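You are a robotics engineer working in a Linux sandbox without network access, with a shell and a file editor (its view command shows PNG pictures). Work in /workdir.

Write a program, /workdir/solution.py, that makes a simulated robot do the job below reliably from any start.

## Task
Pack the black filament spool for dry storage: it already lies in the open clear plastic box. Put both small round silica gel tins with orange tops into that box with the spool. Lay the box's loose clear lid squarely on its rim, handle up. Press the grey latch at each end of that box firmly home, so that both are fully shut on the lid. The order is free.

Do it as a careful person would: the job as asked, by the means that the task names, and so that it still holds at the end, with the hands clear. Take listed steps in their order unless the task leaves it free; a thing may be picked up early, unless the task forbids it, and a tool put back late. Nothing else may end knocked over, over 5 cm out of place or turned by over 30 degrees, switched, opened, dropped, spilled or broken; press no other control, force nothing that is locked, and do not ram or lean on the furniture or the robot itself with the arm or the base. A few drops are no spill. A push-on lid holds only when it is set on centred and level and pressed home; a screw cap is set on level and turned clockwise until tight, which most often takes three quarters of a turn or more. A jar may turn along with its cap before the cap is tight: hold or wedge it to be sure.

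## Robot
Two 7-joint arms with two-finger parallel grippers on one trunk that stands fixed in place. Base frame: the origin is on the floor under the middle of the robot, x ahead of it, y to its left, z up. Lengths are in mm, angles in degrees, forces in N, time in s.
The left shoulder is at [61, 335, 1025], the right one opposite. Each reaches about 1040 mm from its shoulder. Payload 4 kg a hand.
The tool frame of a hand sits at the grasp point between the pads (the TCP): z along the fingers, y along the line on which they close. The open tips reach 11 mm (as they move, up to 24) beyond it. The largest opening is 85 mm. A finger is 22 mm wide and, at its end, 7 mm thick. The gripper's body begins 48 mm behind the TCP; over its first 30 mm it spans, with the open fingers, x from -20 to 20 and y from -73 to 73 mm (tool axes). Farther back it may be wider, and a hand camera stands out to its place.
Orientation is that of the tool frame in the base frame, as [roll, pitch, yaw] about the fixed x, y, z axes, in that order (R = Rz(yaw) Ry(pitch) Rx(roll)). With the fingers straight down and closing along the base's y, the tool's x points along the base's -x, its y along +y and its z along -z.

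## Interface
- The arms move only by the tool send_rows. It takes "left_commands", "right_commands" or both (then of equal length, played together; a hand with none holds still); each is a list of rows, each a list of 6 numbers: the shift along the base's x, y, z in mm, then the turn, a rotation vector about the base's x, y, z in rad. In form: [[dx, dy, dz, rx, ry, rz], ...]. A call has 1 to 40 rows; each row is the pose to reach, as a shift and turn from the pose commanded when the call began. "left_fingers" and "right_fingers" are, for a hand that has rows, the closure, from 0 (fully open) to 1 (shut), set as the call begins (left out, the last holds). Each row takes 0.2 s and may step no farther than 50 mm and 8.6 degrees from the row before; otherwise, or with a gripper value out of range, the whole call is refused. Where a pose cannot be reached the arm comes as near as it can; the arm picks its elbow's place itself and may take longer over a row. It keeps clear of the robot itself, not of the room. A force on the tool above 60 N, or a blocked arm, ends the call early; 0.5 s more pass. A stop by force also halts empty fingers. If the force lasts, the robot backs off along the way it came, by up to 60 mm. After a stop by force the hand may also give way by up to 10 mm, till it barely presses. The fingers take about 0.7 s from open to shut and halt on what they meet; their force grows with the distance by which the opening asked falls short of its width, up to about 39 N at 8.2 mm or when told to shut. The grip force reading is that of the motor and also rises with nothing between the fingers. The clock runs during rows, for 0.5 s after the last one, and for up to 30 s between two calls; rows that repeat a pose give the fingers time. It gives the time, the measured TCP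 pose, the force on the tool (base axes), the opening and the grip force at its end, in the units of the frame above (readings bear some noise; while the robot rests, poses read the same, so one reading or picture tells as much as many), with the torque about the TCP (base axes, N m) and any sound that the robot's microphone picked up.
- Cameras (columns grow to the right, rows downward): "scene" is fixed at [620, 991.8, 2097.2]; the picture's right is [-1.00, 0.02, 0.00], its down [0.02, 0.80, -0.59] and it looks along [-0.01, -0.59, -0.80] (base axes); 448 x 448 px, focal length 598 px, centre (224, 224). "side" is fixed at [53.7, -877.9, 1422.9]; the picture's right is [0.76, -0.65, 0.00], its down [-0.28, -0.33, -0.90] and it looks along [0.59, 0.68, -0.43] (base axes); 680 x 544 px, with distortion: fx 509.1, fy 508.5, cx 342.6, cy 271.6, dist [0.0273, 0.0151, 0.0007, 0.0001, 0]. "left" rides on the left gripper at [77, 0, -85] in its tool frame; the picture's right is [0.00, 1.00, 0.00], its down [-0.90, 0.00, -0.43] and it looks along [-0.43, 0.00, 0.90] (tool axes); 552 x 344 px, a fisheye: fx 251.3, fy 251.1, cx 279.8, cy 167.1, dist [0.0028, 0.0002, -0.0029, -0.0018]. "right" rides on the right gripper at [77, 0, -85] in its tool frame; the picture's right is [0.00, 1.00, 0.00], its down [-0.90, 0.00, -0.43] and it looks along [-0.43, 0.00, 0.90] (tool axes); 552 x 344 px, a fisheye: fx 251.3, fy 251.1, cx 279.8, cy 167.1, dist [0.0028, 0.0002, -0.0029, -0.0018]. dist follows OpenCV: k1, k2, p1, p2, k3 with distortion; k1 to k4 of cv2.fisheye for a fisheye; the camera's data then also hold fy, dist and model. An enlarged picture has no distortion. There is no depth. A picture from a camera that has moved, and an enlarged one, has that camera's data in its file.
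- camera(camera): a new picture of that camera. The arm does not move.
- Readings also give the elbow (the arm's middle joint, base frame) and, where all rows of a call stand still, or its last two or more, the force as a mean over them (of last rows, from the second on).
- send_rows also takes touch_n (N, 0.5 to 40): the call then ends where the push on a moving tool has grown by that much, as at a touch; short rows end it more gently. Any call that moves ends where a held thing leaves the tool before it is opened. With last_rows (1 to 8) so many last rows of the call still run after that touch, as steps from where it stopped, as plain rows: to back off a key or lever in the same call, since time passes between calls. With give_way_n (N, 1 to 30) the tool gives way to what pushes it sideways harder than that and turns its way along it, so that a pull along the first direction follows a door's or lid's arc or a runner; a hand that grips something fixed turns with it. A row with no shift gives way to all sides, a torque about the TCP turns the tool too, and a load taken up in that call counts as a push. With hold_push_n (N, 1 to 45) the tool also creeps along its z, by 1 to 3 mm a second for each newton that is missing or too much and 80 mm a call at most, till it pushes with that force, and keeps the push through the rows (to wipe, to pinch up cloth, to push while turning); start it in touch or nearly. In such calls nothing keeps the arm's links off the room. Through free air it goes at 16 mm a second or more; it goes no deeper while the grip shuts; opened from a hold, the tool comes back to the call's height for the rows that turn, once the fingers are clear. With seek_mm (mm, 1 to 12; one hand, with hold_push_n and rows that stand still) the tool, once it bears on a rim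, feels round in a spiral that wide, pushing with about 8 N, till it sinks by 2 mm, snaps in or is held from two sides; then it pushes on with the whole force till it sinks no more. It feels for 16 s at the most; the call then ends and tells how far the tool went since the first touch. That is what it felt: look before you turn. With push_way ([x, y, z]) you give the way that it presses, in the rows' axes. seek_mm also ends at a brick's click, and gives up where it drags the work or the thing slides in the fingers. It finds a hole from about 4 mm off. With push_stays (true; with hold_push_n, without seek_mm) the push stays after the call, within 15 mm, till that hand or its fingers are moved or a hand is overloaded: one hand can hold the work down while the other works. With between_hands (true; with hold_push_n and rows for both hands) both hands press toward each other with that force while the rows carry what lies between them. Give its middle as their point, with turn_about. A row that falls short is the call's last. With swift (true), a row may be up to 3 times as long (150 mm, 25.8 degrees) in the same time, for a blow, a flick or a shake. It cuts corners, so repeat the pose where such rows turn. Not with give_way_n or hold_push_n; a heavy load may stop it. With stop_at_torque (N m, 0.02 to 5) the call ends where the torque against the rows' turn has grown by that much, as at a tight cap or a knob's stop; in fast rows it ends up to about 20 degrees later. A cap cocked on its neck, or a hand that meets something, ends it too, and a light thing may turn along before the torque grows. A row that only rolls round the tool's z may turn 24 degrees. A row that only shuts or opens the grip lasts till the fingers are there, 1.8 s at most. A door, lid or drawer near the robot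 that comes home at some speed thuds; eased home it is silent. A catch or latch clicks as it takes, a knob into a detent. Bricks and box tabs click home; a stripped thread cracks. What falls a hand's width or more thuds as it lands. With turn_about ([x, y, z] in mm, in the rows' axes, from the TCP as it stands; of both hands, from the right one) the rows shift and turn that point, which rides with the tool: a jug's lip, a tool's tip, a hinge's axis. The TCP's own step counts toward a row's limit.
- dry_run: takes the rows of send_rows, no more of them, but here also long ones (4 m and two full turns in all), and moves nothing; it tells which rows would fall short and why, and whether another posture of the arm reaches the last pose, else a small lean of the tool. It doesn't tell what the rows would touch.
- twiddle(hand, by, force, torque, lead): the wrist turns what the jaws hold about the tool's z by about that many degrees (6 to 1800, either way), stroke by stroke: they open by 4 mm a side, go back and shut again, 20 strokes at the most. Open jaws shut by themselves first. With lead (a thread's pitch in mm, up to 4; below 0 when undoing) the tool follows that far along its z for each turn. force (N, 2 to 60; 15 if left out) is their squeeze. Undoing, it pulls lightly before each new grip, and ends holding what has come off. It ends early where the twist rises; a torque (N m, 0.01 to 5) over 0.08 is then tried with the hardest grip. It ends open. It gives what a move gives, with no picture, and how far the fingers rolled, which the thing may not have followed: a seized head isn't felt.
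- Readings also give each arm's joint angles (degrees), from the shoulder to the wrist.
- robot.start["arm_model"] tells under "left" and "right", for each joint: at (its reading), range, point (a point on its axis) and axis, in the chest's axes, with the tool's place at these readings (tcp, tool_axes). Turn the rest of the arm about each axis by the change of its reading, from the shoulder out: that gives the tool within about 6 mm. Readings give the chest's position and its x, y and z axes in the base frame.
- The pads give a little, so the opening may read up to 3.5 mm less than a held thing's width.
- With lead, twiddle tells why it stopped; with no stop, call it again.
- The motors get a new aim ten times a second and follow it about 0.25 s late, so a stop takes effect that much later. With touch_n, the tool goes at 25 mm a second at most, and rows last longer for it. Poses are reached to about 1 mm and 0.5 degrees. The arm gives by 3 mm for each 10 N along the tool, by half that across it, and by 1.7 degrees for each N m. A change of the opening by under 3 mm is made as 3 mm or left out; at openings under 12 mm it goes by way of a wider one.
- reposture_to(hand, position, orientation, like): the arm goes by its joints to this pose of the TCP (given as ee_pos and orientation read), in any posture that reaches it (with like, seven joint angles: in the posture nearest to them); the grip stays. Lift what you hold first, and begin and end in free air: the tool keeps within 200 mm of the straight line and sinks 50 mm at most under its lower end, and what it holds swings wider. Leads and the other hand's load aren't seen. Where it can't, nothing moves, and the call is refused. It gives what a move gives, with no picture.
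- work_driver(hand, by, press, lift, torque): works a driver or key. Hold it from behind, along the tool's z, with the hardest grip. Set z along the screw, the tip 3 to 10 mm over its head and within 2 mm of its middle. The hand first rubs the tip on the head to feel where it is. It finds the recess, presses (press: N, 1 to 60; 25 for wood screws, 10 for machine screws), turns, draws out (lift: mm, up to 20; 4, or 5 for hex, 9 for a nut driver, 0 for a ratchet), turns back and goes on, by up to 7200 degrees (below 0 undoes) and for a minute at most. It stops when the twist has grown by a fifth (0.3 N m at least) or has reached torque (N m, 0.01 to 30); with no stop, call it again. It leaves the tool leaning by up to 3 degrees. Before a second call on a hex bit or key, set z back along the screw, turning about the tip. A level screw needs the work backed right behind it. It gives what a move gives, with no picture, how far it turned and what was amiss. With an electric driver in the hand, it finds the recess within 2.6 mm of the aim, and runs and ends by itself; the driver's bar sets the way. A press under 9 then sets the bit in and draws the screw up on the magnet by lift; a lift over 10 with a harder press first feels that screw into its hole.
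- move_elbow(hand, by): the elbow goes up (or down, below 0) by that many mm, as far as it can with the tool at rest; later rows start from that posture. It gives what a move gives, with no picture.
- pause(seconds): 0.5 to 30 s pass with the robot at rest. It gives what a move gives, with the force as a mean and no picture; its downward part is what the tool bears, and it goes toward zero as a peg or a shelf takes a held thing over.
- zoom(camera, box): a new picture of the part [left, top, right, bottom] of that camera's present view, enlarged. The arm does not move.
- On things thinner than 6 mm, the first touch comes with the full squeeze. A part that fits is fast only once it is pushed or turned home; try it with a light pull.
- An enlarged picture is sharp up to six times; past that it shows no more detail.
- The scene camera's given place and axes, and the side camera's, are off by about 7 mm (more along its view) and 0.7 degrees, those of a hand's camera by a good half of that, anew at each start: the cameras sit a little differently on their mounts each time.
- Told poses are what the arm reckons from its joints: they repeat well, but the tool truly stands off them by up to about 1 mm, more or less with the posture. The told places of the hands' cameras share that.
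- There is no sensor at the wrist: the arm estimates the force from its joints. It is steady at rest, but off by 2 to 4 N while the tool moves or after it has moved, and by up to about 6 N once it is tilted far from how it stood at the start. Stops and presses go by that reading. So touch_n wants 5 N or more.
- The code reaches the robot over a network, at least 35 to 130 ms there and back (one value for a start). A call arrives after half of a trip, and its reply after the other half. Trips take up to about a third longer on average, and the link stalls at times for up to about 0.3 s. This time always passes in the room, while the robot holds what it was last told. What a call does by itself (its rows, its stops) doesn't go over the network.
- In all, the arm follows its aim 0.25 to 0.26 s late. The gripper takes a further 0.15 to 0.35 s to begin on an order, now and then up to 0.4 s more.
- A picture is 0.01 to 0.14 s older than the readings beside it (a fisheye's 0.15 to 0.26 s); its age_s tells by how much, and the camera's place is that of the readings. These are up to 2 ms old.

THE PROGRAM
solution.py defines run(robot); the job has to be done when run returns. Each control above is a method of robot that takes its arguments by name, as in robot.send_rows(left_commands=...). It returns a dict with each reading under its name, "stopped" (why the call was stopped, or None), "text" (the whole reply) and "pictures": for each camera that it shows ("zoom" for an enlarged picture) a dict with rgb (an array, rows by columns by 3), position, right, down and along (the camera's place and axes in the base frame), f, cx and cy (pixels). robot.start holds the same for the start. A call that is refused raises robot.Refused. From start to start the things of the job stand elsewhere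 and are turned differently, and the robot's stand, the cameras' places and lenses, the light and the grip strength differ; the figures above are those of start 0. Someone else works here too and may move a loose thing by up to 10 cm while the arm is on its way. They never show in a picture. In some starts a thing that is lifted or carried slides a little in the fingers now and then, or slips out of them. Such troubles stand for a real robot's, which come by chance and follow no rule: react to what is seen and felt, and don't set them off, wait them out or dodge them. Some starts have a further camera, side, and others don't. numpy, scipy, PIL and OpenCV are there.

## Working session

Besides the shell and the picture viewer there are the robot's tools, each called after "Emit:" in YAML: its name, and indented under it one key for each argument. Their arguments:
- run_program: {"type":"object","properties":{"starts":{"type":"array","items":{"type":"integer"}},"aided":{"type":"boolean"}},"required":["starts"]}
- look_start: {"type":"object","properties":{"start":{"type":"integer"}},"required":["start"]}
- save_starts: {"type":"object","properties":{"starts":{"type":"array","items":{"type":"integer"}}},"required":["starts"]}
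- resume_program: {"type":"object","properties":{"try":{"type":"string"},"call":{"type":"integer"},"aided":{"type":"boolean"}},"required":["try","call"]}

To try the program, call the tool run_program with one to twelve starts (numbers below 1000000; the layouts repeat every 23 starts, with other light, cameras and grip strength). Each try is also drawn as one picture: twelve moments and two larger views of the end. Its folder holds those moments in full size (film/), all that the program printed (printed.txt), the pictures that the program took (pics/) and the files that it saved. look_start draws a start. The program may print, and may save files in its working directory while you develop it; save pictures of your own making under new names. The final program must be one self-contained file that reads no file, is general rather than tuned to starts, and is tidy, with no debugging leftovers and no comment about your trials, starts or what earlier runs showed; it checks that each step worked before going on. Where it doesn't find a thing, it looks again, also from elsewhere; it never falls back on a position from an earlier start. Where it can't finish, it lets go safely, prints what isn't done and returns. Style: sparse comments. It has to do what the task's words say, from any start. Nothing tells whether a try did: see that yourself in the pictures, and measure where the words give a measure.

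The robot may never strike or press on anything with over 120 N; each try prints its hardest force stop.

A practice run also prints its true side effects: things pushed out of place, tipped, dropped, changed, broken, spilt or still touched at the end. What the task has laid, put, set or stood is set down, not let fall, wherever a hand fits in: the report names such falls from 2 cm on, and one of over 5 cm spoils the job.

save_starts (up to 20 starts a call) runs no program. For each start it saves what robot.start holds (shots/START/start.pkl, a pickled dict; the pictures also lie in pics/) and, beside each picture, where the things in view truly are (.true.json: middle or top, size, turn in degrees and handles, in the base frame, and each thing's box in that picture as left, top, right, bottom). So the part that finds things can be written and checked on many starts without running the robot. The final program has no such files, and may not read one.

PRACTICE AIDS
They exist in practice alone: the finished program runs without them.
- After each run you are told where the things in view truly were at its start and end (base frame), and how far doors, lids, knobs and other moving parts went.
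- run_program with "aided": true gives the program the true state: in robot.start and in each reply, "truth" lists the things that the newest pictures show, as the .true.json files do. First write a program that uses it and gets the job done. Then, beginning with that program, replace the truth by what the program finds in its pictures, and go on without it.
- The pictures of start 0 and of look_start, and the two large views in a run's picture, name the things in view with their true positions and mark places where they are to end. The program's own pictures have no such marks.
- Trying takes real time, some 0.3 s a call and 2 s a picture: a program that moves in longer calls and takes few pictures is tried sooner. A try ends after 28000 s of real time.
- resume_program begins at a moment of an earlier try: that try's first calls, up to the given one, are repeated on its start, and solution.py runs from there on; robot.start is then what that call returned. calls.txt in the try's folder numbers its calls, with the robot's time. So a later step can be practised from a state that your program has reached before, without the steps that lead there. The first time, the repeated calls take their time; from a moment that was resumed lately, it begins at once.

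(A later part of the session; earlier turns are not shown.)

```bash
cd /workdir/dev; cat parts/c_motion.py
```

```text
def slab_distance(offsets):
    """Signed distance to a block, from a point's offsets beyond each pair of its faces."""
    d = np.array(offsets)
    return np.sqrt((np.maximum(d, 0) ** 2).sum(0)) + np.minimum(d.max(0), 0)


class Obstacles:
    """Distances to the box, to its latches and to upright cylinders (x, y, radius, top)."""

    def __init__(self, box, cylinders=(), lidded=False, latches=(-1, 1)):
        self.to_box, self.cylinders, self.lidded, self.latches = inverse(box), cylinders, lidded, latches

    def __call__(self, points):
        x, y, z = np.moveaxis(apply(self.to_box, points), -1, 0)
        height = np.clip(z / RIM, 0, 1)
        wall = np.maximum(abs(x) - FLOOR_HALF[0] - 14 * height, abs(y) - FLOOR_HALF[1] - 19 * height)
        if self.lidded:
            near = [slab_distance([wall - 4, z - RIM]), slab_distance([abs(x) - 55, abs(y) - 105, abs(z - RIM) - 38]),
                    slab_distance([abs(x) - LID_HALF[0], abs(y) - LID_HALF[1], abs(z - RIM + 5) - 17])]
        else:
            near = [slab_distance([abs(wall) - 4, z - RIM]), slab_distance([abs(wall - 3) - 7, abs(z - RIM + 11) - 11])]
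        near += [slab_distance([abs(x) - LATCH_HALF, abs(end * y - PIVOT_Y - 25) - 29, abs(z - PIVOT_Z - 16) - 20])
                 for end in self.latches]
        near += [slab_distance([np.hypot(points[..., 0] - cx, points[..., 1] - cy) - radius, points[..., 2] - top])
                 for cx, cy, radius, top in self.cylinders]
        return np.min(near, axis=0)

    def chair(self, points, shoulder):
        """Distance to the space in front of the desk, beyond the left shoulder, where the chair stands."""
        x, y, z = np.moveaxis(apply(self.to_box, points), -1, 0)
        lane = apply(self.to_box, abs(shoulder))[1] + 95
        return slab_distance([x + 560, lane - y, z - 500])


def hand_balls(opening):
    """Balls (x, y, z, radius) in the tool frame that cover the wrist and the gripper."""
    balls = [(0, 0, z, 41) for z in (-270, -235, -200, -165, -135)]
    balls += [(0, 0, -108, 39), (0, 0, -68, 23), (80, 0, -97, 21), (-42, 0, -96, 19), (-42, 0, -119, 19)]
    for s in (-1, 1):
        pad = s * (opening / 2 + 4)
        balls += [(56, s * 28, -155, 23), (0, s * 54, -85, 21), (0, s * (opening / 2 + 22), -45, 19),
                  (0, s * 30, -60, 21), (0, s * (opening / 2 + 16), -20, 15)]
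        balls += [(x, pad, z, 6) for x in (-6, 6) for z in (-5, 5, 15)]
    return np.array(balls, float)


def hand_clearance(poses, opening, obstacles):
    balls = hand_balls(opening)
    centres = np.einsum('...ij,bj->...bi', poses[..., :3, :3], balls[:, :3]) + poses[..., None, :3, 3]
    return (obstacles(centres) - balls[:, 3]).min(-1)


class Kinematics:
    """One arm's model, evaluated for many postures at once."""

    def __init__(self, start, side):
        model = start['arm_model'][side]
        chest, axes = np.array(start['chest position']), np.array(start['chest axes'])
        self.zero = np.array(model['at'])
        self.low, self.high = np.array(model['range']).T
        self.points = np.array(model['point']) @ axes + chest
        self.axes = np.array(model['axis']) @ axes
        self.axes /= np.linalg.norm(self.axes, axis=1)[:, None]
        self.cross = np.array([np.cross(np.eye(3), a) for a in self.axes])
        self.tcp = np.array(model['tcp']) @ axes + chest
        self.turn = Rotation.from_matrix((np.array(model['tool_axes']) @ axes).T).as_matrix()
        self.shoulder = self.points[1]
        self.hand_length = np.linalg.norm(self.tcp - self.points[5])
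        self.upper, self.lower = np.linalg.norm(np.diff(self.points[[1, 3, 5]], axis=0), axis=1)

    def forward(self, q):
        angles = np.radians(q - self.zero)[..., None, None]
        turns = np.eye(3) + np.sin(angles) * self.cross + (1 - np.cos(angles)) * (self.cross @ self.cross)
        R, t = np.tile(np.eye(3), (len(q), 1, 1)), np.zeros((len(q), 3))
        points, axes = [], []
        for i in range(7):
            points.append(R @ self.points[i] + t)
            axes.append(R @ self.axes[i])
            R = R @ turns[:, i]
            t = points[-1] - R @ self.points[i]
        T = np.tile(np.eye(4), (len(q), 1, 1))
        T[:, :3, :3], T[:, :3, 3] = R @ self.turn, R @ self.tcp + t
        return T, np.stack(points, 1), np.stack(axes, 1)

    def approach(self, q, goals, rounds, elbows=None):
        """Follows the goals with the least joint motion, as the arm does; also gives the error left."""
        for _ in range(rounds):
            T, points, axes = self.forward(q)
            shift, turn = difference(T, goals)
            error = np.c_[shift, 300 * turn]
            J = np.concatenate([np.cross(axes, T[:, None, :3, 3] - points), 300 * axes], 2)
            if elbows is not None:
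                error = np.c_[error, elbows - points[:, 3]]
                J = np.concatenate([J, np.cross(axes, points[:, 3:4] - points) * (np.arange(7) < 3)[:, None]], 2)
            step = np.linalg.solve(J @ np.swapaxes(J, 1, 2) + 100 * np.eye(7), J @ error[..., None])[..., 0]
            step /= np.maximum(1, abs(step).max(1) / 0.35)[:, None]
            q = q + np.degrees(step)
        return q, np.linalg.norm(error, axis=1), points

    def stretch(self, poses):
        """How far the wrist is from the shoulder, as a share of the arm's length."""
        wrist = poses[..., :3, 3] - self.hand_length * poses[..., :3, 2]
        return np.linalg.norm(wrist - self.shoulder, axis=-1) / (self.upper + self.lower)

    def margin(self, q):
        return np.minimum(q - self.low, self.high - q).min(1)

    def postures(self, goals):
        """Several elbow-up postures for each goal: their joint angles and which goal each belongs to."""
        swivels = np.radians(np.arange(-75, 76, 18.75))
        owner = np.repeat(np.arange(len(goals)), len(swivels))
        swivel = np.tile(swivels, len(goals))[:, None]
        line = goals[owner, :3, 3] - self.hand_length * goals[owner, :3, 2] - self.shoulder
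        length = np.linalg.norm(line, axis=1, keepdims=True)
        sideways = np.cross(line, UP)
        sideways /= np.linalg.norm(sideways, axis=1, keepdims=True)
        along = (length ** 2 + self.upper ** 2 - self.lower ** 2) / (2 * length)
        elbows = along * line / length + np.sqrt(np.maximum(self.upper ** 2 - along ** 2, 0)) * (
            np.cos(swivel) * np.cross(sideways, line / length) + np.sin(swivel) * sideways)
        q = np.tile([0.0, 35, 0, 75, 0, 60, 0], (len(owner), 1))
        now = self.forward(q[:1])[1][0, 5] - self.shoulder
        q[:, 0] = wrap(bearing(line.T) - bearing(now)) * np.sign(self.axes[0, 2])
        q = self.approach(q, goals[owner], 22, self.shoulder + elbows)[0]
        flipped = q * (1, 1, 1, 1, 1, -1, 1) + (0, 0, 0, 0, 180, 0, 180)
        owner = np.tile(owner, 2)
        q, error, _ = self.approach(wrap(np.r_[q, flipped]), goals[owner], 5)
        good = (error < 1) & (self.margin(q) > 4)
        return q[good], owner[good]

    def rate(self, q, paths, obstacles):
        """The cost of following each path from its posture; infinite where that fails or comes too near."""
        margin, room, elbow = np.full((3, len(q)), np.inf)
        ok = np.ones(len(q), bool)
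        for k in range(1, paths.shape[1]):
            length, angle = apart(paths[:, k - 1], paths[:, k])
            steps = int(max(length.max() / 35, angle.max() / 7)) + 1
            for i in range(1, steps + 1):
                q, error, points = self.approach(q, between(paths[:, k - 1], paths[:, k], i / steps), 3)
                ok &= error < 3
                margin = np.minimum(margin, self.margin(q))
                links = np.stack([points[:, 3] + s * (points[:, 5] - points[:, 3]) for s in np.linspace(0, 1, 6)], 1)
                room = np.minimum(room, np.minimum(obstacles(links), links[..., 2] - DESK - 100).min(1) - 48)
                upper = np.stack([self.shoulder + s * (points[:, 3] - self.shoulder) for s in np.linspace(0.1, 1, 7)], 1)
                room = np.minimum(room, obstacles.chair(np.concatenate([upper, links], 1), self.shoulder).min(1) - 52)
                twin = links - self.shoulder * (1, -1, 1)
                twin = np.linalg.norm(twin[..., :2], axis=-1) - np.clip(170 + 0.3 * twin[..., 2], 140, 200)
                room = np.minimum(room, twin.min(1))
                elbow = np.minimum(elbow, points[:, 3, 2] - self.shoulder[2])
        cost = np.maximum(0, 25 - margin) + 0.8 * np.maximum(0, 38 - room) + 0.1 * np.maximum(0, 200 - elbow)
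        return np.where(ok & (margin > 4) & (room > 8), cost, np.inf)


class Route:
    """A chain of tool poses, the first of them in free air, with what its maker wants to keep about it."""

    def __init__(self, poses, cost=0.0, **notes):
        self.poses, self.cost, self.posture, self.arm = np.array(poses), cost, None, None
        self.__dict__.update(notes)


def row_poses(start, goals, step):
    """Poses, one a row, that go straight through the goals and ease off at each."""
    chain = []
    for goal in goals:
        length, angle = apart(start, goal)
        count = int(max(length / step, angle / min(7.0, step / 5)) * 1.2) + 1
        shares = np.arange(1, count + 1) / count
        chain += [between(start, goal, s - 0.2 * np.sin(2 * np.pi * s) / (2 * np.pi)) for s in shares]
        start = goal
    return chain


class Drive:
    """Sends rows to the robot and counts the clicks that it hears."""

    def __init__(self, robot):
        self.robot, self.clicks = robot, 0

    def play(self, chains, **extras):
        """Sends each arm along its chain of poses, all at the same time. Tells why they stopped early, if they did."""
        rows = {arm.side + '_commands': [np.r_[difference(arm.aim, T)].tolist() for T in chain] for arm, chain in chains.items()}
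        try:
            reply = self.robot.send_rows(**rows, **extras)
        except self.robot.Refused as refusal:
            raise Trouble(f'a move was refused: {refusal}')
        self.clicks += sum(line.count('click') for line in reply['text'].splitlines() if line.startswith('heard'))
        for arm, chain in chains.items():
            arm.read(reply)
            short = reply['stopped'] or apart(arm.at, chain[-1])[0] > 20
            arm.aim = arm.at if short else chain[-1]
            arm.trail += chain[:np.argmin([sum(apart(arm.aim, T)) for T in chain]) + 1]
        return reply['stopped']


class Arm:
    def __init__(self, drive, side):
        self.drive, self.robot, self.side = drive, drive.robot, side
        self.model = Kinematics(self.robot.start, side)
        self.read(self.robot.start)
        self.aim, self.trail, self.load = self.at, [], None
        self.barred_poses, self.barred_postures = [], []

    def read(self, reply):
        self.at = pose(reply[self.side + '_ee_pos'])
        self.at[:3, :3] = Rotation.from_euler('xyz', reply[self.side + '_orientation'], degrees=True).as_matrix()
        self.joints = np.array(reply[self.side + '_joint angles'], float)
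        self.width = reply[self.side + '_width']
        self.force = np.array(reply.get(self.side + '_mean force') or reply[self.side + '_ft_force'], float)

    def follow(self, chain, opening=None, touch=None):
        extras = {} if touch is None else {'touch_n': touch}
        if opening is not None:
            extras[self.side + '_fingers'] = 1 - opening / 85.0
        for first in range(0, len(chain), 40):
            part = chain[first:first + 40]
            stopped = self.drive.play({self: part}, **extras)
            if stopped and touch and 'left the tool' not in stopped:
                return
            if stopped:
                raise Trouble(f'the {self.side} arm stopped: {stopped}')
            if apart(self.at, part[-1])[0] > 20:
                self.barred_poses.append(part[-1])
                raise Trouble(f'the {self.side} arm fell short of its goal')

    def move(self, *goals, step=40.0, rest=0, opening=None, touch=None):
        """Goes straight through the goals, step mm a row; with touch, only until it meets that force."""
        chain = row_poses(self.aim, goals, step)
        self.follow(chain + (chain or [self.aim])[-1:] * rest, opening, touch)

    def grasp(self, width, opening, squeeze):
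        """Shuts the fingers by squeeze on a thing of about that width; they open again if it isn't there."""
        self.move(rest=6, opening=width - squeeze)
        note('grasp', self.width, self.at, self.force)  # DEBUG
        if abs(self.width - width) > 4:
            self.move(rest=6, opening=opening)
            raise Trouble(f'the {self.side} hand missed its grip')
        self.load = (len(self.trail), self.width, opening)

    def release(self, opening):
        self.move(rest=6, opening=opening)
        self.trail, self.load = [], None

    def retrace(self, mark):
        trail, self.trail = self.trail[mark:], self.trail[:mark]
        chain = [T for T, before in zip(trail[::-1], [self.aim, *trail[::-1]]) if sum(apart(before, T)) > 0.5]
        self.follow(row_poses(self.aim, chain[:1], 10) + chain[1:])
        del self.trail[mark:]

    def put_back(self, mark, width):
        self.move(rest=4)
        if abs(self.width - width) < 3:
            self.retrace(mark - 1)
        else:
            self.trail = [self.aim @ BACK]

    def withdraw(self):
        """Puts back what the hand still holds, lets go, and leaves by the way it came."""
        steps = [lambda: self.retrace(0), self.rise]
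        if self.load:
            mark, width, opening = self.load
            steps[:0] = [lambda: self.put_back(mark, width), lambda: self.move(rest=6, opening=opening)]
        for step in steps:
            try:
                step()
            except Trouble as trouble:
                print(f'While backing off, {trouble}.')
        self.trail, self.load = [], None

    def rise(self):
        """Goes up to travelling height, and towards the shoulder as far as the arm's length asks."""
        if self.aim[2, 3] < TRAVEL - 5:
            goal = raised(self.aim, TRAVEL)
            back = towards(bearing(self.model.shoulder - goal[:3, 3]))
            goals = [shifted(goal, d * back) for d in range(0, 300, 20)]
            self.move(next((T for T in goals if self.model.stretch(T) < 0.97), goal))

    def best_route(self, routes, obstacles):
        """The cheapest route that the arm can follow, from its present posture or from a new one."""
        routes = [r for r in routes if abs(self.model.stretch(r.poses) - 0.67).max() < 0.318]
        for route, T in itertools.product(routes, self.barred_poses):
            length, angle = apart(route.poses, T)
            route.cost += 60 * np.any((length < 40) & (angle < 25))
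        routes, best = sorted(routes, key=lambda r: r.cost), Route([], np.inf)
        for first in range(0, min(len(routes), 120), 24):
            batch = routes[first:first + 24]
            if best.cost < batch[0].cost + 25:
                break
            paths, base = np.array([[self.aim, *r.poses] for r in batch]), np.array([r.cost for r in batch])
            costs = base + self.model.rate(np.tile(self.joints, (len(batch), 1)), paths, obstacles)
            options = [(costs.min(), costs.argmin(), None)]
            q, owner = self.model.postures(paths[:, 1]) if costs.min() > base[0] + 8 else ([], [])
            if len(q):
                paths[:, 0] = paths[:, 1]
                costs = base[owner] + self.model.rate(q, paths[owner], obstacles) + 6 + 0.04 * abs(q - self.joints).max(1)
                for posture in self.barred_postures:
                    costs += 50 * (abs(q - posture).max(1) < 25)
                options.append((costs.min(), owner[costs.argmin()], q[costs.argmin()]))
            for cost, index, posture in options:
                if cost < best.cost:
                    best = Route(**{**batch[index].__dict__, 'cost': cost, 'posture': posture, 'arm': self})
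        return best if np.isfinite(best.cost) else None

    def begin(self, route, opening=None):
        """Goes to the first pose of a route, from where its trail starts."""
        T = route.poses[0]
        self.rise()
        try:
            if route.posture is not None:
                self.reposture(T, route.posture)
            self.move(T, rest=3, opening=opening)
        finally:
            self.trail = [self.aim]

    def reposture(self, T, joints):
        try:
            reply = self.robot.reposture_to(
                hand=self.side, position=T[:3, 3].tolist(), like=joints.tolist(),
                orientation=Rotation.from_matrix(T[:3, :3]).as_euler('xyz', degrees=True).tolist())
            self.read(reply)
            stopped = reply['stopped']
            self.aim = self.at if stopped else T
        except self.robot.Refused as refusal:
            stopped = refusal
        if stopped:
            self.barred_postures.append(joints)
            raise Trouble(f'the {self.side} arm could not change its posture: {stopped}')
```

```bash
cd /workdir/dev; cat parts/d_job.py
```

```text
TIN_OPENING, LID_OPENING, SLIDE_OPENING, HANDLE_WIDTH = 74, 24, 36, 9


def tip_depth(lean, opening):
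    """How far the fingers' lowest corner lies under the tool point."""
    reach = 26.5 - 14 * (opening / 85.0) ** 2.5
    return reach * np.cos(np.radians(lean)) + 12 * abs(np.sin(np.radians(lean)))


def way_out(T, slant, rise):
    """The tool pose that much higher: up to slant mm of it along the fingers, the rest straight up."""
    return raised(drawn_back(T, T[2, 3] + min(rise, slant)), T[2, 3] + rise)


def pinch(slope, swing, upper):
    """In the lid's frame: one finger under the handle and one over it, reaching in from the short end."""
    T = pose(turn=(-slope, 0, 0)) @ pose(turn=(0, 0, -swing)) @ pose(turn=(-90, 0, 0)) @ pose(turn=(0, 0, 90 * (upper + 1)))
    return shifted(T, (-np.clip(1.2 * swing, -20, 20), HANDLE_Y, HANDLE_Z) - 8 * T[:3, 2])


def cheapest(routes):
    return min((r for r in routes if r), key=lambda r: r.cost, default=None)


class Job:
    def __init__(self, robot):
        self.drive, self.eyes = Drive(robot), Eyes(robot)
        self.arms = [Arm(self.drive, side) for side in SIDES]
        self.lidded = self.seated = self.pressed = self.troubled = False
        self.stands, self.stowed, self.layings = [], [], 0

    def front(self):
        """The least x in the box's frame at which a thing is known to stand on the desk."""
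        return min([apply(inverse(self.eyes.box), place)[0] for place in self.stands] + [-FLOOR_HALF[0]])

    def depth(self, place):
        return apply(inverse(self.eyes.box), place)[0] - self.front()

    def obstacles(self, tins=()):
        things = [(*tin.foot[:2], TIN_RADIUS, DESK + tin.height + FLOOR) for tin in tins]
        if self.eyes.spool is not None:
            things.append((*self.eyes.spool[:2], SPOOL_RADIUS, DESK + SPOOL_TOP))
        return Obstacles(self.eyes.box, things, self.lidded)

    def nearest(self, point):
        return min(self.arms, key=lambda arm: np.linalg.norm(point - arm.model.shoulder))

    def begin(self, route, opening, load=((0, 0, 0),)):
        """Takes the other hand out of the way of the route and of a load, given in the tool's frame, then starts on it."""
        worker, arm = route.arm, self.arms[route.arm is self.arms[0]]
        chain = [worker.aim, *route.poses]
        chain = [between(A, B, k / 4) for A, B in zip(chain, chain[1:]) for k in range(1, 5)]
        wrists = np.array([apply(T, (0, 0, -worker.model.hand_length)) for T in chain])
        points = np.concatenate([apply(T, [(0, 0, -140), *load]) for T in chain]
                                + [wrists + s * (worker.model.shoulder + 250 * UP - wrists) for s in (0, 0.25, 0.5)])

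        def room(T):
            return np.linalg.norm(apply(T, [(0, 0, -d) for d in (0, 100, 200, 290)])[:, None] - points, axis=-1).min()

        if room(arm.aim) < 250:
            shoulder = arm.model.shoulder
            places = [tool((*(shoulder + radius * towards(np.sign(shoulder[1]) * turn))[:2], TRAVEL + 80), heading, 10)
                      for radius in (340, 440, 540) for turn in (0, 20, 40, 60) for heading in range(0, 360, 60)]
            way = arm.best_route([Route([T], max(0, 290 - room(T)) + apart(arm.aim, T)[0] / 80 + apart(arm.aim, T)[1] / 30)
                                  for T in places], self.obstacles())
            note('park', arm.side, way and (way.poses[0], room(way.poses[0]), way.posture))  # DEBUG
            if way:
                arm.begin(way)
        worker.begin(route, opening)

    def views(self, arm, target, distance, turns=(0,)):
        """Pictures of the target from about that distance, one for each turn from the arm's line that can be reached."""
        line, views = bearing(target - arm.model.shoulder), []
        for turn in turns:
            routes = []
            for scale, slant, share in itertools.product((1, 0.85, 1.15), (0, 12, 24, 36, 48), (1, 0.7, 0.4)):
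                heading = line + share * turn
                ray = np.sin(np.radians(slant)) * towards(heading) - np.cos(np.radians(slant)) * UP
                T = tool((0, 0, 0), heading, slant + CAMERA_LEAN - 8)
                T = shifted(T, target - scale * distance * ray - apply(T, CAMERA[:3, 3]))
                if T[2, 3] > TRAVEL - 40:
                    routes.append(Route([T], 40 * abs(scale - 1) + slant / 3 + (1 - share) * abs(turn) / 2))
            route = arm.best_route(routes, self.obstacles())
            note('view', arm.side, target, turn, route and (route.poses[0], route.cost, route.posture))  # DEBUG
            if route:
                self.begin(route, 85)
                views.append(self.eyes.look(arm.side, arm.width))
        return views

    def study_box(self, arm=None):
        """Finds the open box and measures it with a hand's camera. Gives the pictures."""
        eyes = self.eyes
        for eyes.box in eyes.box_guesses():
            viewer = arm or self.nearest(eyes.box[:3, 3])
            views = self.views(viewer, apply(eyes.box, RIM * UP), 400)
            box, score = eyes.sight_box(views[0], eyes.box[:3, 3], 220) if views else (None, 0.0)
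            if score > 0.3:
                eyes.box = box
                if viewer.side not in eyes.calibrated:
                    views += self.views(viewer, apply(box, RIM * UP), 400, (-45, 45))
                if eyes.fit_box(views, viewer.side):
                    return views
        eyes.box = None
        raise Trouble('the box was not found')

    def survey_tins(self):
        """The tins that can be found, inside the box and outside it: by their orange tops, or else as overturned ones."""
        eyes, seen, patches = self.eyes, [], []
        eyes.tins = list(self.stowed)
        for view in self.study_box():
            eyes.add_tins(eyes.sight_tins(view, eyes.box[:3, 3], 650))
        guesses = eyes.tin_guesses()
        while len(eyes.tins) < 2 and (guess := next(guesses, None)) is not None:
            if all(np.linalg.norm(guess - place) > 45 for place in seen + [tin.foot for tin in eyes.tins]):
                seen.append(guess)
                for view in self.views(self.nearest(guess), guess, 480):
                    eyes.add_tins(eyes.sight_tins(view, guess, 300))
                    patches += eyes.sight_overturned(view, guess, 300)
        for patch in sorted(patches, key=lambda patch: -patch.score)[:6]:
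            if len(eyes.tins) < 2 and self.depth(patch.foot) > -25 and all(patch.distance(tin.foot) > 35 for tin in eyes.tins):
                for view in self.views(self.nearest(patch.foot), patch.foot, 400):
                    eyes.add_tins(eyes.sight_overturned(view, patch.foot, 40))
        return eyes.tins

    def tin_grips(self, arm, tin, obstacles, spots, packing):
        """Costs, slants of the way in and tool poses for taking the tin and for setting it on one of the spots."""
        def shafts(bases, headings, grip, slant, opening, wanted):
            """The grip at each base and heading, and the cost of going out: slant mm along the fingers, then up."""
            turns = np.array([flat(0, 0, 0, h) for h in headings])
            rises = np.r_[0, 20, np.linspace(45, TRAVEL - 30 - bases[0][2] - grip[2, 3], 10)]
            shaft = np.array([way_out(grip, slant, z) for z in rises])
            poses = np.array([pose(base) for base in bases])[:, None, None] @ (turns[:, None] @ shaft)
            room = hand_clearance(poses, opening, obstacles).min(-1)
            tin_room = obstacles((poses @ inverse(grip) @ (0, 0, TIN_HEIGHT / 2, 1))[..., :3])
            free = (not packing) | (tin_room.min(-1) > np.minimum(TIN_RADIUS + 5, tin_room[..., 0] - 2))
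            stretch = abs(arm.model.stretch(poses) - 0.68).max(-1)
            costs = 1.5 * np.maximum(0, wanted - room) + 200 * np.maximum(0, stretch - 0.24)
            return poses[:, :, 0], np.where(free & (room > 6) & (stretch < 0.305), costs, np.inf)

        line, coarse = bearing(tin.foot - arm.model.shoulder), np.arange(0, 360, 15)
        fine = np.arange(0, 360, 7.5) if tin.axis is None else tin.axis + np.array([78, 90, 102, -78, -90, -102])
        for lean in (0, 10, 20, 30, 40, 50, 58, -10, -20, -30, -40):
            grip = tool((-12 * np.sin(np.radians(lean)), 0, tip_depth(lean, tin.width) + 1), 0, lean)
            starts = [(slant, *shafts([tin.foot], fine, grip, slant, TIN_OPENING, 20)) for slant in ((0, 35, 70) if lean else (0,))]
            if not any(np.isfinite(costs).any() for _, _, costs in starts):
                continue
            tip = (lean - np.clip(lean, -25, 30)) * packing
            edge = np.array([np.sign(tip) * TIN_RADIUS, 0, 0])
            setting = pose(edge, (0, tip, 0)) @ pose(-edge) @ grip
            places, place_costs = shafts([s for s, _ in spots], coarse, setting, np.inf, tin.width + 14, 25)
            place_costs += np.array([cost for _, cost in spots])[:, None] + abs(lean - 10) / 5 + abs(tip) / 4
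            for slant, (picks,), (pick_costs,) in starts:
                for pick, heading, cost in zip(picks, fine, pick_costs):
                    costs = cost + place_costs + abs(wrap(coarse - heading)) / 20 + abs(wrap(heading - line)) / 25 + slant / 5
                    for k in np.argsort(costs.min(0))[:7:2]:
                        if np.isfinite(costs[:, k].min()):
                            yield costs[:, k].min(), slant, pick, places[costs[:, k].argmin(), k]

    def low_way(self, pick, place, obstacles):
        """Three poses that carry a tin close over the desk, straight or round a corner."""
        start, end = shifted(pick, 14 * UP), shifted(place, 14 * UP)
        way, axes = (end - start)[:3, 3], self.eyes.box[:3, 1::-1].T
        corners = [shifted(T, s * axis * (way @ axis)) for axis in axes for T, s in ((start, 1), (end, -1))]
        for corner in (between(start, end, 0.5), *corners):
            poses = np.array([start, *row_poses(start, [corner, end], 35)])
            room = obstacles(poses[:, :3, 3]) - TIN_RADIUS
            if hand_clearance(poses, 50, obstacles).min() > 8 and room.min() > min(12, room[0] - 2):
                return start, corner, end
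        return None

    def tin_routes(self, arm, tin, obstacles, spots):
        packing = self.eyes.in_box(spots[0][0])
        for cost, slant, pick, place in sorted(self.tin_grips(arm, tin, obstacles, spots, packing), key=lambda g: g[0])[:400]:
            lifted, height = way_out(pick, slant, max(35, slant)), DESK + RIM + 60
            way = (lifted, raised(lifted, height), drawn_back(place, height)) if packing else self.low_way(pick, place, obstacles)
            if way:
                down = [way_out(pick, slant, z) for z in (TRAVEL - 30 - pick[2, 3], 70, 35, 0)]
                yield Route([*down, shifted(pick, 5 * UP), *way, place, drawn_back(place, TRAVEL - 30)],
                            cost + 30 * (arm is not self.nearest(tin.foot)))

    def tin_plan(self, tin, others, spots):
        """The best way to carry the tin to one of the spots, each given with a cost of its own."""
        obstacles = self.obstacles(others)
        spots = [(s, cost) for s, cost in spots if obstacles(s + 10 * UP) > TIN_RADIUS + 20]
        best = None
        for arm in sorted(self.arms, key=lambda arm: tin.distance(arm.model.shoulder)):
            if spots and not (best and best.cost < 45):
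                best = cheapest([best, arm.best_route(itertools.islice(self.tin_routes(arm, tin, obstacles, spots), 120), obstacles)])
        return best

    def tin_route(self, tin, others):
        """Into the box; from the desk's edge or an awkward place, first low over the desk to a better one."""
        eyes, front = self.eyes, self.front()
        grid = [apply(eyes.box, (x, y, FLOOR)) for x in range(-75, 101, 25) for y in range(-150, 151, 25)]
        spots = [(s, 0 if any(eyes.in_box(t.foot) for t in others) else 20 - np.linalg.norm(s - eyes.spool) / 12) for s in grid]

        def packing(tin):
            route = self.tin_plan(tin, others, spots)
            return route, (route.cost + 0.3 * max(0, 160 - self.depth(tin.foot)) if route else np.inf)

        direct, cost = packing(tin)
        if cost < 30 or direct and not tin.upright:
            return direct
        end = np.sign(apply(inverse(eyes.box), np.mean([tin.foot, *self.stands], 0))[1])
        inland, along = [(front + d, end * 395, 0) for d in (160, 120, 80)], [(front, y, 0) for y in range(-200, 401, 100)]
        for places in (inland,) if direct and direct.cost < 75 else (inland, along):
            stops = [(s, packing(Tin(s))[1]) for s in apply(eyes.box, places)]
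            relay = self.tin_plan(tin, others, [(s, c + tin.distance(s) / 40) for s, c in stops if c < cost - 20])
            if relay and relay.cost < cost + 30:
                return relay
        return direct

    def move_tin(self, route, tin):
        eyes, arm = self.eyes, route.arm
        note('tin route', arm.side, route.cost, route.posture, [(T, 180 - tilt_of(T)) for T in route.poses[[3, -2]]])  # DEBUG
        self.begin(route, TIN_OPENING)
        if eyes.follow_box() is not None:
            raise Trouble('the box was moved')
        _, near, *ends, across, place, out = route.poses
        arm.move(near, rest=3)
        seen = eyes.sight_tins(eyes.look(arm.side, arm.width), tin.foot, 60, 0.15) if tin.upright else [tin]
        if not seen or tin.distance(seen[0].foot) > 12:
            raise Trouble('the tin is not where it was seen')
        near, nearer, pick, loose, lifted, onward = (shifted(T, seen[0].foot - tin.foot) for T in (near, *ends))
        arm.move(near, nearer, pick, step=10, touch=12)
        if arm.at[2, 3] > pick[2, 3] + 5:
            raise Trouble('the fingers met something on their way to the tin')
        arm.grasp(tin.width, TIN_OPENING, 5.5)
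        arm.move(loose, lifted, step=10)
        SPILL(self, arm, route, tin)  # DEBUG
        packing = eyes.in_box(place[:3, 3])
        arm.move(onward, across, step=35 if packing else 20)
        motion = eyes.follow_box() if packing else None
        if motion is not None:
            across, place, out = motion @ np.array([across, place, out])
        if packing:
            arm.move(across, drawn_back(place, place[2, 3] + 28), step=35)
        arm.move(shifted(place, -UP), step=5, touch=8)
        note('placed', arm.width, arm.at[:3, 3] - place[:3, 3], arm.force)  # DEBUG
        if arm.at[2, 3] > place[2, 3] + 19:
            raise Trouble('something is in the way of the tin')
        arm.release(tin.width + 14)
        if packing and not tin.upright:
            self.stowed.append(Tin(apply(place @ inverse(pick), tin.foot), 1.0, tin.axis, upright=False))
        arm.move(drawn_back(place, place[2, 3] + 90), out, step=30)

    def pack_tins(self):
        """Moves a tin that is still outside. Tells whether both are in the box."""
        tins = self.survey_tins()
        outside = [tin for tin in tins if not self.eyes.in_box(tin.foot)]
        self.stands += [tin.foot for tin in outside if tin.upright]
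< truncated lines 254-256 >
            if route:
                self.move_tin(route, tin)
                return False
        if outside or len(tins) < 2:
            raise Impasse('a tin is out of reach' if outside else 'a tin was not found')
        return True

    def find_lid(self):
        """Finds the lid on the desk and measures it from above, with the hand that is to take it."""
        eyes = self.eyes
        for guess in eyes.lid_guesses():
            arm = self.nearest(guess)
            if arm.side not in eyes.calibrated:
                self.study_box(arm)
            views = self.views(arm, guess, 480)
            lid, score = eyes.sight_lid(views[0], guess, 250) if views else (None, 0.0)
            if score > 0.3 and eyes.fit_lid(views + self.views(arm, lid[:3, 3], 480, (30,)), lid):
                return
        eyes.lid = None
        raise Impasse('the lid was not found')

    def check_lid(self, arm):
        """Makes sure from where the hand now is that the lid has not been moved."""
        eyes = self.eyes
        view = eyes.look(arm.side, arm.width)
        lid, score = eyes.sight_lid(view, eyes.lid[:3, 3], 130)
        if score > match(view, lid_blocks(), refine([view], lid_blocks(), eyes.lid), 450) + 0.05 and offset(eyes.lid, lid) > 10:
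            eyes.lid = lid
            raise Trouble('the lid was moved')

    def lid_gap(self, lid):
        """How far the lid is from the box and its latches, seen from above."""
        x, y = apply(inverse(self.eyes.box) @ lid, outline(LID_HALF, count=21))[:, :2].T
        return min(slab_distance([abs(x) - BOX_HALF[0], abs(y) - BOX_HALF[1]]).min(),
                   slab_distance([abs(x) - LATCH_HALF, abs(y) - PIVOT_Y - 54]).min())

    def lid_turn(self):
        """The turn that would bring the lid's handle to the desk's front."""
        return wrap(yaw_of(self.eyes.box) - 90 - yaw_of(self.eyes.lid))

    def slide_routes(self, arm):
        """Ways to slide the lid beside the box with its handle to the front; it is turned where its corners are free."""
        box, lid, obstacles, routes = self.eyes.box, self.eyes.lid, self.obstacles(), []
        y = np.sign(apply(inverse(box), lid[:3, 3])[1]) * (FLOOR_HALF[1] + 20 + np.hypot(*LID_HALF))
        turn, out, home = self.lid_turn(), self.front() + 65, self.front() + 180
        turns = [(turn, 1), (turn - 360 * np.sign(turn), 1)] + [(turn, share) for share in (0.5, 0.3) if abs(turn) > 90]
        for (angle, share), lean, roll in itertools.product(turns, (0, 15, 30, 42), (90, 270)):
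            hold = tool((0, HANDLE_Y, HANDLE_Z + 3), 270, lean) @ flat(0, 0, 0, roll)
            yaws = yaw_of(lid) - yaw_of(box) + np.linspace(0, angle * share, 7)
            stops = [box @ flat(out if abs(turn) > 15 else home, y, 5, yaw) for yaw in yaws]
            last = box @ flat(home if share == 1 else out, y, 5, yaws[-1])
            held = [L @ hold for L in (lid, shifted(lid, 5 * UP), *stops, last)]
            poses = np.array([drawn_back(held[0], TRAVEL - 20), held[0] @ BACK, *held, held[-1] @ BACK])
            column = np.array(row_poses(poses[0], poses[1:], 40))
            if abs(angle) < 225 and hand_clearance(column, SLIDE_OPENING, obstacles).min() > 12:
                routes.append(Route(poses, lean / 3 + abs(angle) / 20 + 60 * (1 - share)
                                    + 200 * max(0, arm.model.stretch(poses).max() - 0.94), hold=hold))
        return routes

    def slide_lid(self):
        route = cheapest(arm.best_route(self.slide_routes(arm), self.obstacles()) for arm in self.arms)
        if not route:
            raise Impasse('the lid is out of reach')
        arm, (_, near, pick, *slide, _) = route.arm, route.poses
        note('slide route', arm.side, route.cost, route.posture, 180 - tilt_of(pick), list(route.poses))  # DEBUG
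        self.begin(route, SLIDE_OPENING)
        self.check_lid(arm)
        self.take_handle(arm, near, pick, SLIDE_OPENING)
        arm.move(*slide, step=10, touch=10)
        note('slid', arm.at, arm.width, arm.force)  # DEBUG
        arm.move(raised(arm.aim, pick[2, 3]), step=3)
        arm.release(SLIDE_OPENING)
        self.eyes.lid = arm.aim @ inverse(route.hold)
        arm.move(arm.aim @ BACK, step=15)
        arm.rise()

    def take_handle(self, arm, near, pick, opening):
        arm.move(shifted(near, 40 * UP))
        arm.move(near, pick, step=8, touch=12, rest=1)
        if apart(arm.at, pick)[0] > 6:
            raise Trouble('the fingers met something on their way to the handle')
        arm.grasp(HANDLE_WIDTH, opening, HANDLE_WIDTH)

    def lid_routes(self, arm):
        box, lid, obstacles = self.eyes.box, self.eyes.lid, self.obstacles()
        local = apply(inverse(box), lid[:3, 3])
        away = box[:3, 1] * np.sign(local[1]) if abs(local[1]) > BOX_HALF[1] else box[:3, 0] * np.sign(local[0])
        aside = next((d for d in range(0, 150, 10) if self.lid_gap(shifted(lid, d * away)) > 25), 150) * away
        back = -towards(bearing(lid[:3, 3] - arm.model.shoulder))
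        back -= away * min(0.0, back @ away)
        carry, routes = DESK + RIM + 55, []
        for swing, upper, flip, pull in itertools.product(range(-50, 51, 10), (1, -1), (0, 180), (20, 70)):
            slope = 26 + 0.0048 * swing ** 2
            hold, reach = pinch(slope, swing, upper), pinch(slope + 4, swing, upper)
            seat = box @ flat(0, 0, RIM - SKIRT, flip)
            lifted = shifted(lid, 22 * UP)
            clear = shifted(lifted, aside + pull * back)
            high, above = raised(clear, carry), raised(seat, carry)
            middle = between(high, above, 0.5)
            middle = shifted(middle, -70 * towards(bearing(middle[:3, 3] - arm.model.shoulder)))
            if self.lidded:
                clear = high = middle = above = raised(seat, lifted[2, 3])
            near = lid @ reach @ BACK
            poses = np.array([raised(near, TRAVEL - 20), near, lid @ reach]
                             + [L @ hold for L in (lifted, clear, high, middle, above, seat)] + [seat @ reach @ BACK])
            stretch = abs(arm.model.stretch(poses) - 0.68).max()
            from_behind = abs(wrap(bearing(near[:3, 2]) - yaw_of(box))) > 70
            if stretch > 0.3 or (apart(lid, seat)[1] > 90 if self.lidded else from_behind):
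                continue
            column = np.array([between(poses[a], poses[a + 1], k / 6) for a in (0, 1, 4) for k in range(7)])
            room = 40 if self.lidded else hand_clearance(column, LID_OPENING, obstacles).min()
            if room > 10:
                routes.append(Route(poses, 0.8 * max(0, 40 - room) + 200 * max(0, stretch - 0.24) + swing ** 2 / 120
                                    + pull / 30 + apart(lid, seat)[1] / 20, hold=hold, reach=reach, lean=(swing, upper, flip)))
        return routes

    def carry_lid(self, route):
        eyes, arm = self.eyes, route.arm
        note('lid route', arm.side, route.cost, route.posture, route.lean, list(route.poses))  # DEBUG
        self.begin(route, LID_OPENING, apply(inverse(route.hold), outline(LID_HALF - 100, count=3)))
        if not self.lidded:
            self.check_lid(arm)
        if eyes.follow_box() is not None:
            raise Trouble('the box was moved')
        _, near, pick, lifted, *carry, seat, _ = route.poses
        self.take_handle(arm, near, pick, LID_OPENING)
        arm.move(lifted, step=5, rest=2, touch=20)
        if apart(arm.at, lifted)[0] > 8:
            raise Trouble('the lid does not come up')
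        self.lidded, self.seated, eyes.lid = True, False, seat @ inverse(route.hold)
        arm.move(*carry, step=20, rest=2)
        motion = eyes.follow_box()
        if motion is not None:
            seat = motion @ seat
            arm.move(motion @ arm.aim, step=15)
        seat = seat @ SPOIL()  # DEBUG
        self.seated = self.seat_lid(arm, seat)
        self.layings, self.drive.clicks = self.layings + 1, 0
        arm.move(arm.aim @ inverse(route.hold) @ route.reach, step=5)
        arm.release(LID_OPENING)
        eyes.lid = arm.aim @ inverse(route.reach)
        arm.move(arm.aim @ BACK, step=15)
        arm.rise()

    def seat_lid(self, arm, seat):
        """Lowers the lid till it touches and rubs it round on the rim. Tells whether its skirt has dropped over."""
        box = self.eyes.box
        arm.move(shifted(seat, 22 * UP), step=8, rest=2)
        arm.move(shifted(seat, -2 * UP), step=4, touch=7, rest=2)
        note('touched', arm.at[:3, 3] - seat[:3, 3], arm.force)  # DEBUG
        if arm.at[2, 3] > seat[2, 3] + 19:
            raise Trouble('something is in the way of the lid')
        for radius in (8, 12):
            steps = np.arange(40)
            spiral = radius * np.minimum(1, np.minimum((steps + 1) / 10, (39 - steps) / 6))
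            chain = [box @ flat(*(r * towards(k * 360 / 13))[:2], 0, r / 8 * np.sin(k * np.pi / 4)) @ inverse(box) @ arm.aim
                     for k, r in enumerate(spiral)]
            self.drive.play({arm: chain}, hold_push_n=6, push_way=[0, 0, -1])
            arm.aim = arm.at
            note('seat', radius, arm.at[:3, 3] - seat[:3, 3], arm.width)  # DEBUG
            if arm.at[2, 3] < seat[2, 3] + 2.5:
                return arm.at[2, 3] > seat[2, 3] - 6
        return False

    def lay_lid(self):
        """Lays the lid on the box or lays it anew; a lid that cannot be taken as it lies is first slid round."""
        if not self.lidded:
            if self.troubled:
                self.study_box()
            self.find_lid()
        ready = self.lidded or abs(self.lid_turn()) < 55
        route = ready and cheapest(arm.best_route(self.lid_routes(arm), self.obstacles()) for arm in self.arms)
        if route:
            self.carry_lid(route)
        elif self.lidded:
            raise Impasse('the lid is out of reach')
        else:
            self.slide_lid()

    def study_closed_box(self):
        eyes = self.eyes
        arm = self.nearest(apply(eyes.lid, (0, HANDLE_Y, 0)))
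        views = self.views(arm, apply(eyes.box, RIM * UP), 400, (30, -30))
        if not views:
            raise Impasse('the box cannot be looked at')
        if self.pressed:
            eyes.box = fit(views, eyes.latches(), eyes.box, 12)
        if not eyes.fit_lid_on_box(views):
            self.lidded, eyes.lid = False, None
            raise Trouble('the lid is not on the box')

    def latch_routes(self, arm, end):
        hinge, routes = self.eyes.box @ latch_frame(end, 0), []
        inward = hinge[:3, 1]
        obstacles = Obstacles(self.eyes.box, lidded=True, latches=())
        for turn, lean, along in itertools.product((0, -15, 15, -30, 30, -42, 42, -52, 52, -62, 62), (56, 64, 72), (0, -35, 35)):
            T = tool((0, 0, 0), bearing(inward) + turn, lean)
            corners = apply(T, [(11, y, 25) for y in (-8, 8)])
            tip = corners[np.argmax(corners @ inward)]
            arc = [shifted(T, apply(self.eyes.box @ latch_frame(end, a), (along, -2, 37)) - tip)
                   for a in (105, 90, 75, 60, 45, 30, 15, 3)]
            near = shifted(arc[0], -45 * inward - 25 * T[:3, 2])
            poses = np.array([raised(near, TRAVEL - 20), near] + arc)
            stretch = arm.model.stretch(poses).max()
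            balls = hand_balls(0)
            balls = balls[balls[:, 2] < -30]
            room = (obstacles(np.array([apply(P, balls[:, :3]) for P in poses])) - balls[:, 3]).min()
            if room > 5:
                routes.append(Route(poses, abs(turn) / 4 + abs(lean - 72) / 5 + abs(along) / 4 + 200 * max(0, stretch - 0.93)
                                    + max(0, 20 - room), inward=inward, end=end))
        return routes

    def press_latches(self):
        """Swings both latches up and presses them home against each other."""
        options = [[arm.best_route(self.latch_routes(arm, end), self.obstacles()) for arm, end in zip(self.arms, ends)]
                   for ends in ((1, -1), (-1, 1))]
        routes = min((o for o in options if all(o)), key=lambda o: sum(r.cost for r in o), default=None)
        if not routes:
            raise Impasse('the latches are out of reach')
        for route in routes:
            note('latch route', route.arm.side, route.cost, route.posture)  # DEBUG
            route.arm.begin(route, 0)
        if self.eyes.follow_box() is not None:
            raise Trouble('the box was moved')
        for route in routes:
            route.arm.move(route.poses[1])
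            route.arm.move(route.poses[2], step=15, rest=3)
            route.idle = route.arm.force
        for route in routes:
            route.arm.move(*route.poses[3:], step=6, rest=3, touch=12)
            self.eyes.angles[route.end], self.pressed = 15, True
        for _ in range(20):
            stopped = self.drive.play({r.arm: [shifted(r.arm.aim, 2 * r.inward)] * 3 for r in routes})
            pushes = [(r.idle - r.arm.force) @ r.inward for r in routes]
            if min(pushes) > 15 or max(pushes) > 25 or stopped:
                break
        note('press', pushes, sum((r.arm.at - r.poses[-1])[:3, 3] @ r.inward for r in routes), self.drive.clicks)  # DEBUG
        self.drive.play({r.arm: [shifted(r.arm.aim, -d * r.inward) for d in (4, 10, 20, 35, 55, 70, 70)] for r in routes})
        for arm in self.arms:
            arm.trail = []
        for route in routes:
            route.arm.move(route.poses[0], step=25)

    def close_box(self):
        """Takes the next step towards the shut box. Tells whether both latches have clicked home on the lid."""
        eyes, drive = self.eyes, self.drive
        if self.pressed and drive.clicks >= 2:
            return True
        if self.lidded:
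            self.study_closed_box()
        if self.lidded and offset(eyes.box, eyes.lid) < 18 and (self.seated or self.layings > 2) or self.pressed and drive.clicks:
            self.press_latches()
            self.seated = drive.clicks > 0
            return drive.clicks >= 2
        self.lay_lid()
        return False

    def attempt(self, step, times):
        """Repeats a step till it tells that it is done; after trouble the hands back off first."""
        self.troubled, impasses = False, 0
        for _ in range(times):
            try:
                if step():
                    return True
            except Trouble as trouble:
                print(f'{str(trouble).capitalize()}.')
                self.troubled = True
                for arm in self.arms:
                    arm.withdraw()
                impasses += isinstance(trouble, Impasse)
                if impasses == 2:
                    break
        return False


def run(robot):
    job = Job(robot)
    if not job.attempt(job.pack_tins, 20):
        print('Not done: the tins are not both in the box.')
    if job.eyes.box is None or not job.attempt(job.close_box, 14):
        print('Not done: ' + ('' if job.seated else 'the lid does not lie squarely on the box, and ') + 'the latches are not both shut.')
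```

```bash
cd /workdir/dev; cat parts/b_eyes.py parts/z_debug.py
```

```text
def facing(at, direction):
    """The pose, turned half round if its x points against that direction."""
    return at if at[:2, 0] @ direction[:2] >= 0 else at @ flat(0, 0, 0, 180)


def offset(A, B):
    """How far apart two poses of the box or the lid are at their worst corner, whichever way round they lie."""
    corners = outline(LID_HALF, count=2)
    return np.linalg.norm((apply(A, corners) - apply(facing(B, A[:3, 0]), corners))[:, :2], axis=1).max()


def handle_clarity(views, lid):
    edges = [Edges(view, handle_blocks(), lid, 1.0, 5) for view in views]
    return sum(abs(e.table[:, 9:12]).sum() / 3 for e in edges) / max(20, sum(e.weights.sum() for e in edges))


class Tin:
    """Where a tin stands and how clearly it was seen; for one on its edge, the heading of its axis."""

    def __init__(self, place, score=0.0, axis=None, upright=True):
        self.foot, self.score, self.axis, self.upright = np.array([*place[:2], DESK]), score, axis, upright
        self.height, self.width = (TIN_HEIGHT, 2 * TIN_RADIUS) if axis is None else (2 * TIN_RADIUS, TIN_HEIGHT)

    def distance(self, place):
        return np.linalg.norm(self.foot[:2] - place[:2])


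class Eyes:
    """Takes pictures and keeps what they have shown of the box, the spool, the tins and the lid."""

    def __init__(self, robot):
        self.robot = robot
        self.mounts = {name: Mount(3, 0.3) if name in SIDES else Mount(7, 0.7) for name in robot.start['pictures']}
        self.fixed = sorted(name for name in self.mounts if name not in SIDES)
        self.calibrated = set()
        self.box = self.box_in_scene = self.spool = self.lid = None
        self.tins, self.angles = [], {-1: LATCH_OPEN, 1: LATCH_OPEN}

    def look(self, camera, opening=None):
        reply = self.robot.camera(camera=camera)
        view = View(reply['pictures'][camera], self.mounts[camera], opening)
        if camera in SIDES and camera not in self.calibrated and opening > 84:
            view.mount.use_fingers(view)
        LOOKS.add(camera, reply)  # DEBUG
        return view

    def latches(self):
        return [b for end in (-1, 1) for b in latch_blocks(end, self.angles[end])]

    def sight_box(self, view, centre, half):
        blocks = box_blocks(self.angles)
        box, score = best_match(view, blocks, search(view, blocks, DESK, DESK + RIM, centre, half))
        note('box seen', score and box, score)  # DEBUG
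        return (facing(box, box[:3, 3]), score) if score > 0 else (None, 0.0)

    def box_guesses(self):
        if self.box is not None:
            yield self.box
        for camera in self.fixed:
            box, score = self.sight_box(self.look(camera), (650, 100), 550)
            if score > 0.3:
                self.box_in_scene = box if camera == 'scene' else self.box_in_scene
                yield box
        for heading in (0, 30, -30, 60, -60):
            yield flat(*(750 * towards(heading))[:2], DESK, heading)

    def fit_box(self, views, camera):
        """Fits the box, its latches and, the first time, that camera's mount. Tells whether every view agrees."""
        for end in (-1, 1):
            self.angles[end] = max(range(0, 91, 10), key=lambda angle: 0.1 * (angle == LATCH_OPEN) + np.mean(
                [match(view, latch_blocks(end, angle), self.box, 20) for view in views]))
        blocks, before = box_blocks(self.angles), views[0].mount.offset
        self.box = refine(views, blocks, fit(views, blocks, self.box), calibrate=len(views) > 2)
        note('box fit', camera, self.box, [match(view, blocks, self.box) for view in views], [match(view, self.latches(), self.box) for view in views], self.angles)  # DEBUG
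        if min(match(view, part, self.box) for view in views for part in (blocks, self.latches())) < 0.3:
            views[0].mount.offset = before
            return False
        if len(views) > 2:
            self.calibrated.add(camera)
        self.spool = find_spool(views[0], self.box)
        return True

    def follow_box(self):
        """Checks from the scene camera whether the box has been moved; if so, gives that motion."""
        if self.box_in_scene is None:
            return None
        view, latches, was = self.look('scene'), self.latches(), self.box_in_scene
        stayed = match(view, latches, refine([view], latches, was))
        likely = search(view, latches, DESK, DESK + PIVOT_Z + 20, was[:3, 3], 130, yaw_of(was) + np.arange(-24, 25, 2))
        now, score = best_match(view, latches, likely)
        note('follow', stayed, score, score and offset(was, now))  # DEBUG
        if score < max(0.5, stayed + 0.15) or offset(was, now) < 10:
            return None
        self.box_in_scene = facing(now, was[:3, 0])
        motion = self.box @ inverse(was) @ self.box_in_scene @ inverse(self.box)
        self.box, self.spool = motion @ self.box, apply(motion, self.spool)
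        return motion

    def in_box(self, point):
        return bool(np.all(abs(apply(inverse(self.box), point)[:2]) < FLOOR_HALF + 10))

    def sight_tins(self, view, centre, half, least=0.2):
        found = find_tins(view, np.array([*centre[:2], DESK + TIN_HEIGHT]), half)
        note('tins', [(top[:2], score) for top, score in found])  # DEBUG
        return [Tin(top, score) for top, score in found if score >= least]

    def sight_overturned(self, view, centre, half):
        return [Tin(*found, upright=False) for found in find_overturned(view, np.array([*centre[:2], DESK + TIN_RADIUS]), half)]

    def add_tins(self, tins):
        """Keeps the two clearest of these tins and those known."""
        found, self.tins = sorted(self.tins + tins, key=lambda tin: (tin.upright, tin.score), reverse=True), []
        for tin in found:
            if len(self.tins) < 2 and all(tin.distance(other.foot) > 35 for other in self.tins):
                self.tins.append(tin)

    def tin_guesses(self):
        for camera in self.fixed:
            yield from (tin.foot for tin in self.sight_tins(self.look(camera), self.box[:3, 3], 750, 0.1)[:3])
        for x, y in ((-50, 400), (-200, 300), (0, 130), (0, -130), (-200, 0), (-200, -300), (0, -450)):
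            yield apply(self.box, (x, y, 0))

    def sight_lid(self, view, centre, half):
        lid, score = best_match(view, lid_blocks(), search(view, lid_blocks(), DESK, DESK + LID_TOP + 3, centre, half), 450)
        note('lid seen', score and lid, score)  # DEBUG
        return lid, score

    def lid_guesses(self):
        if self.lid is not None:
            yield self.lid[:3, 3]
        found = [self.sight_lid(self.look(camera), self.box[:3, 3], 650) for camera in self.fixed]
        for lid, score in sorted(found, key=lambda f: -f[1]):
            if score > 0.15:
                yield lid[:3, 3]
        for x, y in ((0, -500), (0, 500), (-150, -750), (-150, 750), (-380, 0), (380, 0)):
            yield apply(self.box, (x, y, 0))

    def fit_lid(self, views, lid):
        """Fits the lid on the desk and turns it so that its handle is where the views show it. Tells whether they agree."""
        lid = fit(views, lid_blocks(), lid)
        (other, _), (clarity, lid) = sorted(((handle_clarity(views, at), at) for at in (lid, lid @ flat(0, 0, 0, 180))),
                                            key=lambda f: f[0])
        note('lid fit', lid, [match(view, lid_blocks(), lid, 450) for view in views], clarity, other)  # DEBUG
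        found = clarity > other + 0.08 and min(match(view, lid_blocks(), lid, 450) for view in views) > 0.28
        self.lid = lid if found else self.lid
        return found

    def fit_lid_on_box(self, views):
        """Fits the lid where it lies on the box. Tells whether it is there."""
        def score(at):
            return np.mean([match(view, blocks, at, 450) for view in views]) * (1 + handle_clarity(views, at))

        blocks, z = lid_blocks(), DESK + RIM - SKIRT
        likely = [raised(self.lid, z), *search(views[-1], blocks, z, z + LID_TOP + 3, self.box[:3, 3], 110)]
        found = [refine(views, blocks, fit(views, blocks, facing(at, self.lid[:3, 0])), ON_A_RIM) for at in likely]
        self.lid = max(found, key=lambda at: score(at) + 0.08 * (at is found[0]))
        note('lid on box', self.box, inverse(self.box) @ self.lid, tilt_of(self.lid), score(self.lid), handle_clarity(views, self.lid), offset(self.box, self.lid), self.angles)  # DEBUG
        return score(self.lid) > 0.55


import json, builtins, time, traceback
LOG = open('log.txt', 'w')
def fmt(v):
    if isinstance(v, np.ndarray) and v.shape == (4, 4): return '<%.1f %.1f %.1f |%.1f>' % (*v[:3, 3], yaw_of(v))
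    if isinstance(v, (list, tuple, np.ndarray)): return '[' + ' '.join(map(fmt, v)) + ']'
    if isinstance(v, (float, np.floating)): return ('%.2f' if abs(v) < 3 else '%.1f' if abs(v) < 50 else '%.0f') % v
    return str(v)
def note(*a):
    builtins.print('%5.0f' % LOOKS.t, *map(fmt, a), file=LOG, flush=True)
def print(*a):
    note('PRINT', *a); builtins.print('%.0f' % LOOKS.t, *[str(x)[:130] for x in a])
class Looks:
    log = []; t = 0; calls = 0
    def add(self, camera, reply):
        import sys
        keep = [o for o in reply.get('truth', []) if o['name'].startswith(('low storage', 'silica'))]
        tag = sys._getframe(3).f_code.co_name + '.' + sys._getframe(2).f_code.co_name
        self.log.append(dict(tag=tag, camera=camera, truth=keep, width=sys._getframe(1).f_locals['opening'], mount=[float(x) for x in sys._getframe(1).f_locals['view'].mount.offset]))
        json.dump(self.log, open('looks.json', 'w'))
        note('look#%d' % (len(self.log) - 1), 'call', self.calls, tag, camera, *[(o['name'][-5:], o.get('centre') or o.get('top'), o.get('yaw', ''), o.get('now', '')) for o in keep if o['name'] != 'low storage box'])
LOOKS = Looks()
def SPOIL(): return np.eye(4)
def SPILL(*a): pass
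plain_run = run
def run(robot):
    def spy(name):
        f = getattr(robot, name)
        def g(**kw):
            reply = f(**kw); LOOKS.t = reply.get('t', LOOKS.t); LOOKS.calls += 1
            extra = [l for l in reply.get('text', '').split('\n') if l.startswith('heard')]
            if extra or reply.get('stopped'): note('  >> call', LOOKS.calls, str(extra), str(reply['stopped'])[:80])
            return reply
        setattr(robot, name, g)
    for name in ('send_rows', 'reposture_to', 'camera'): spy(name)
    plain_run(robot)
    note('cpu', time.process_time())
```

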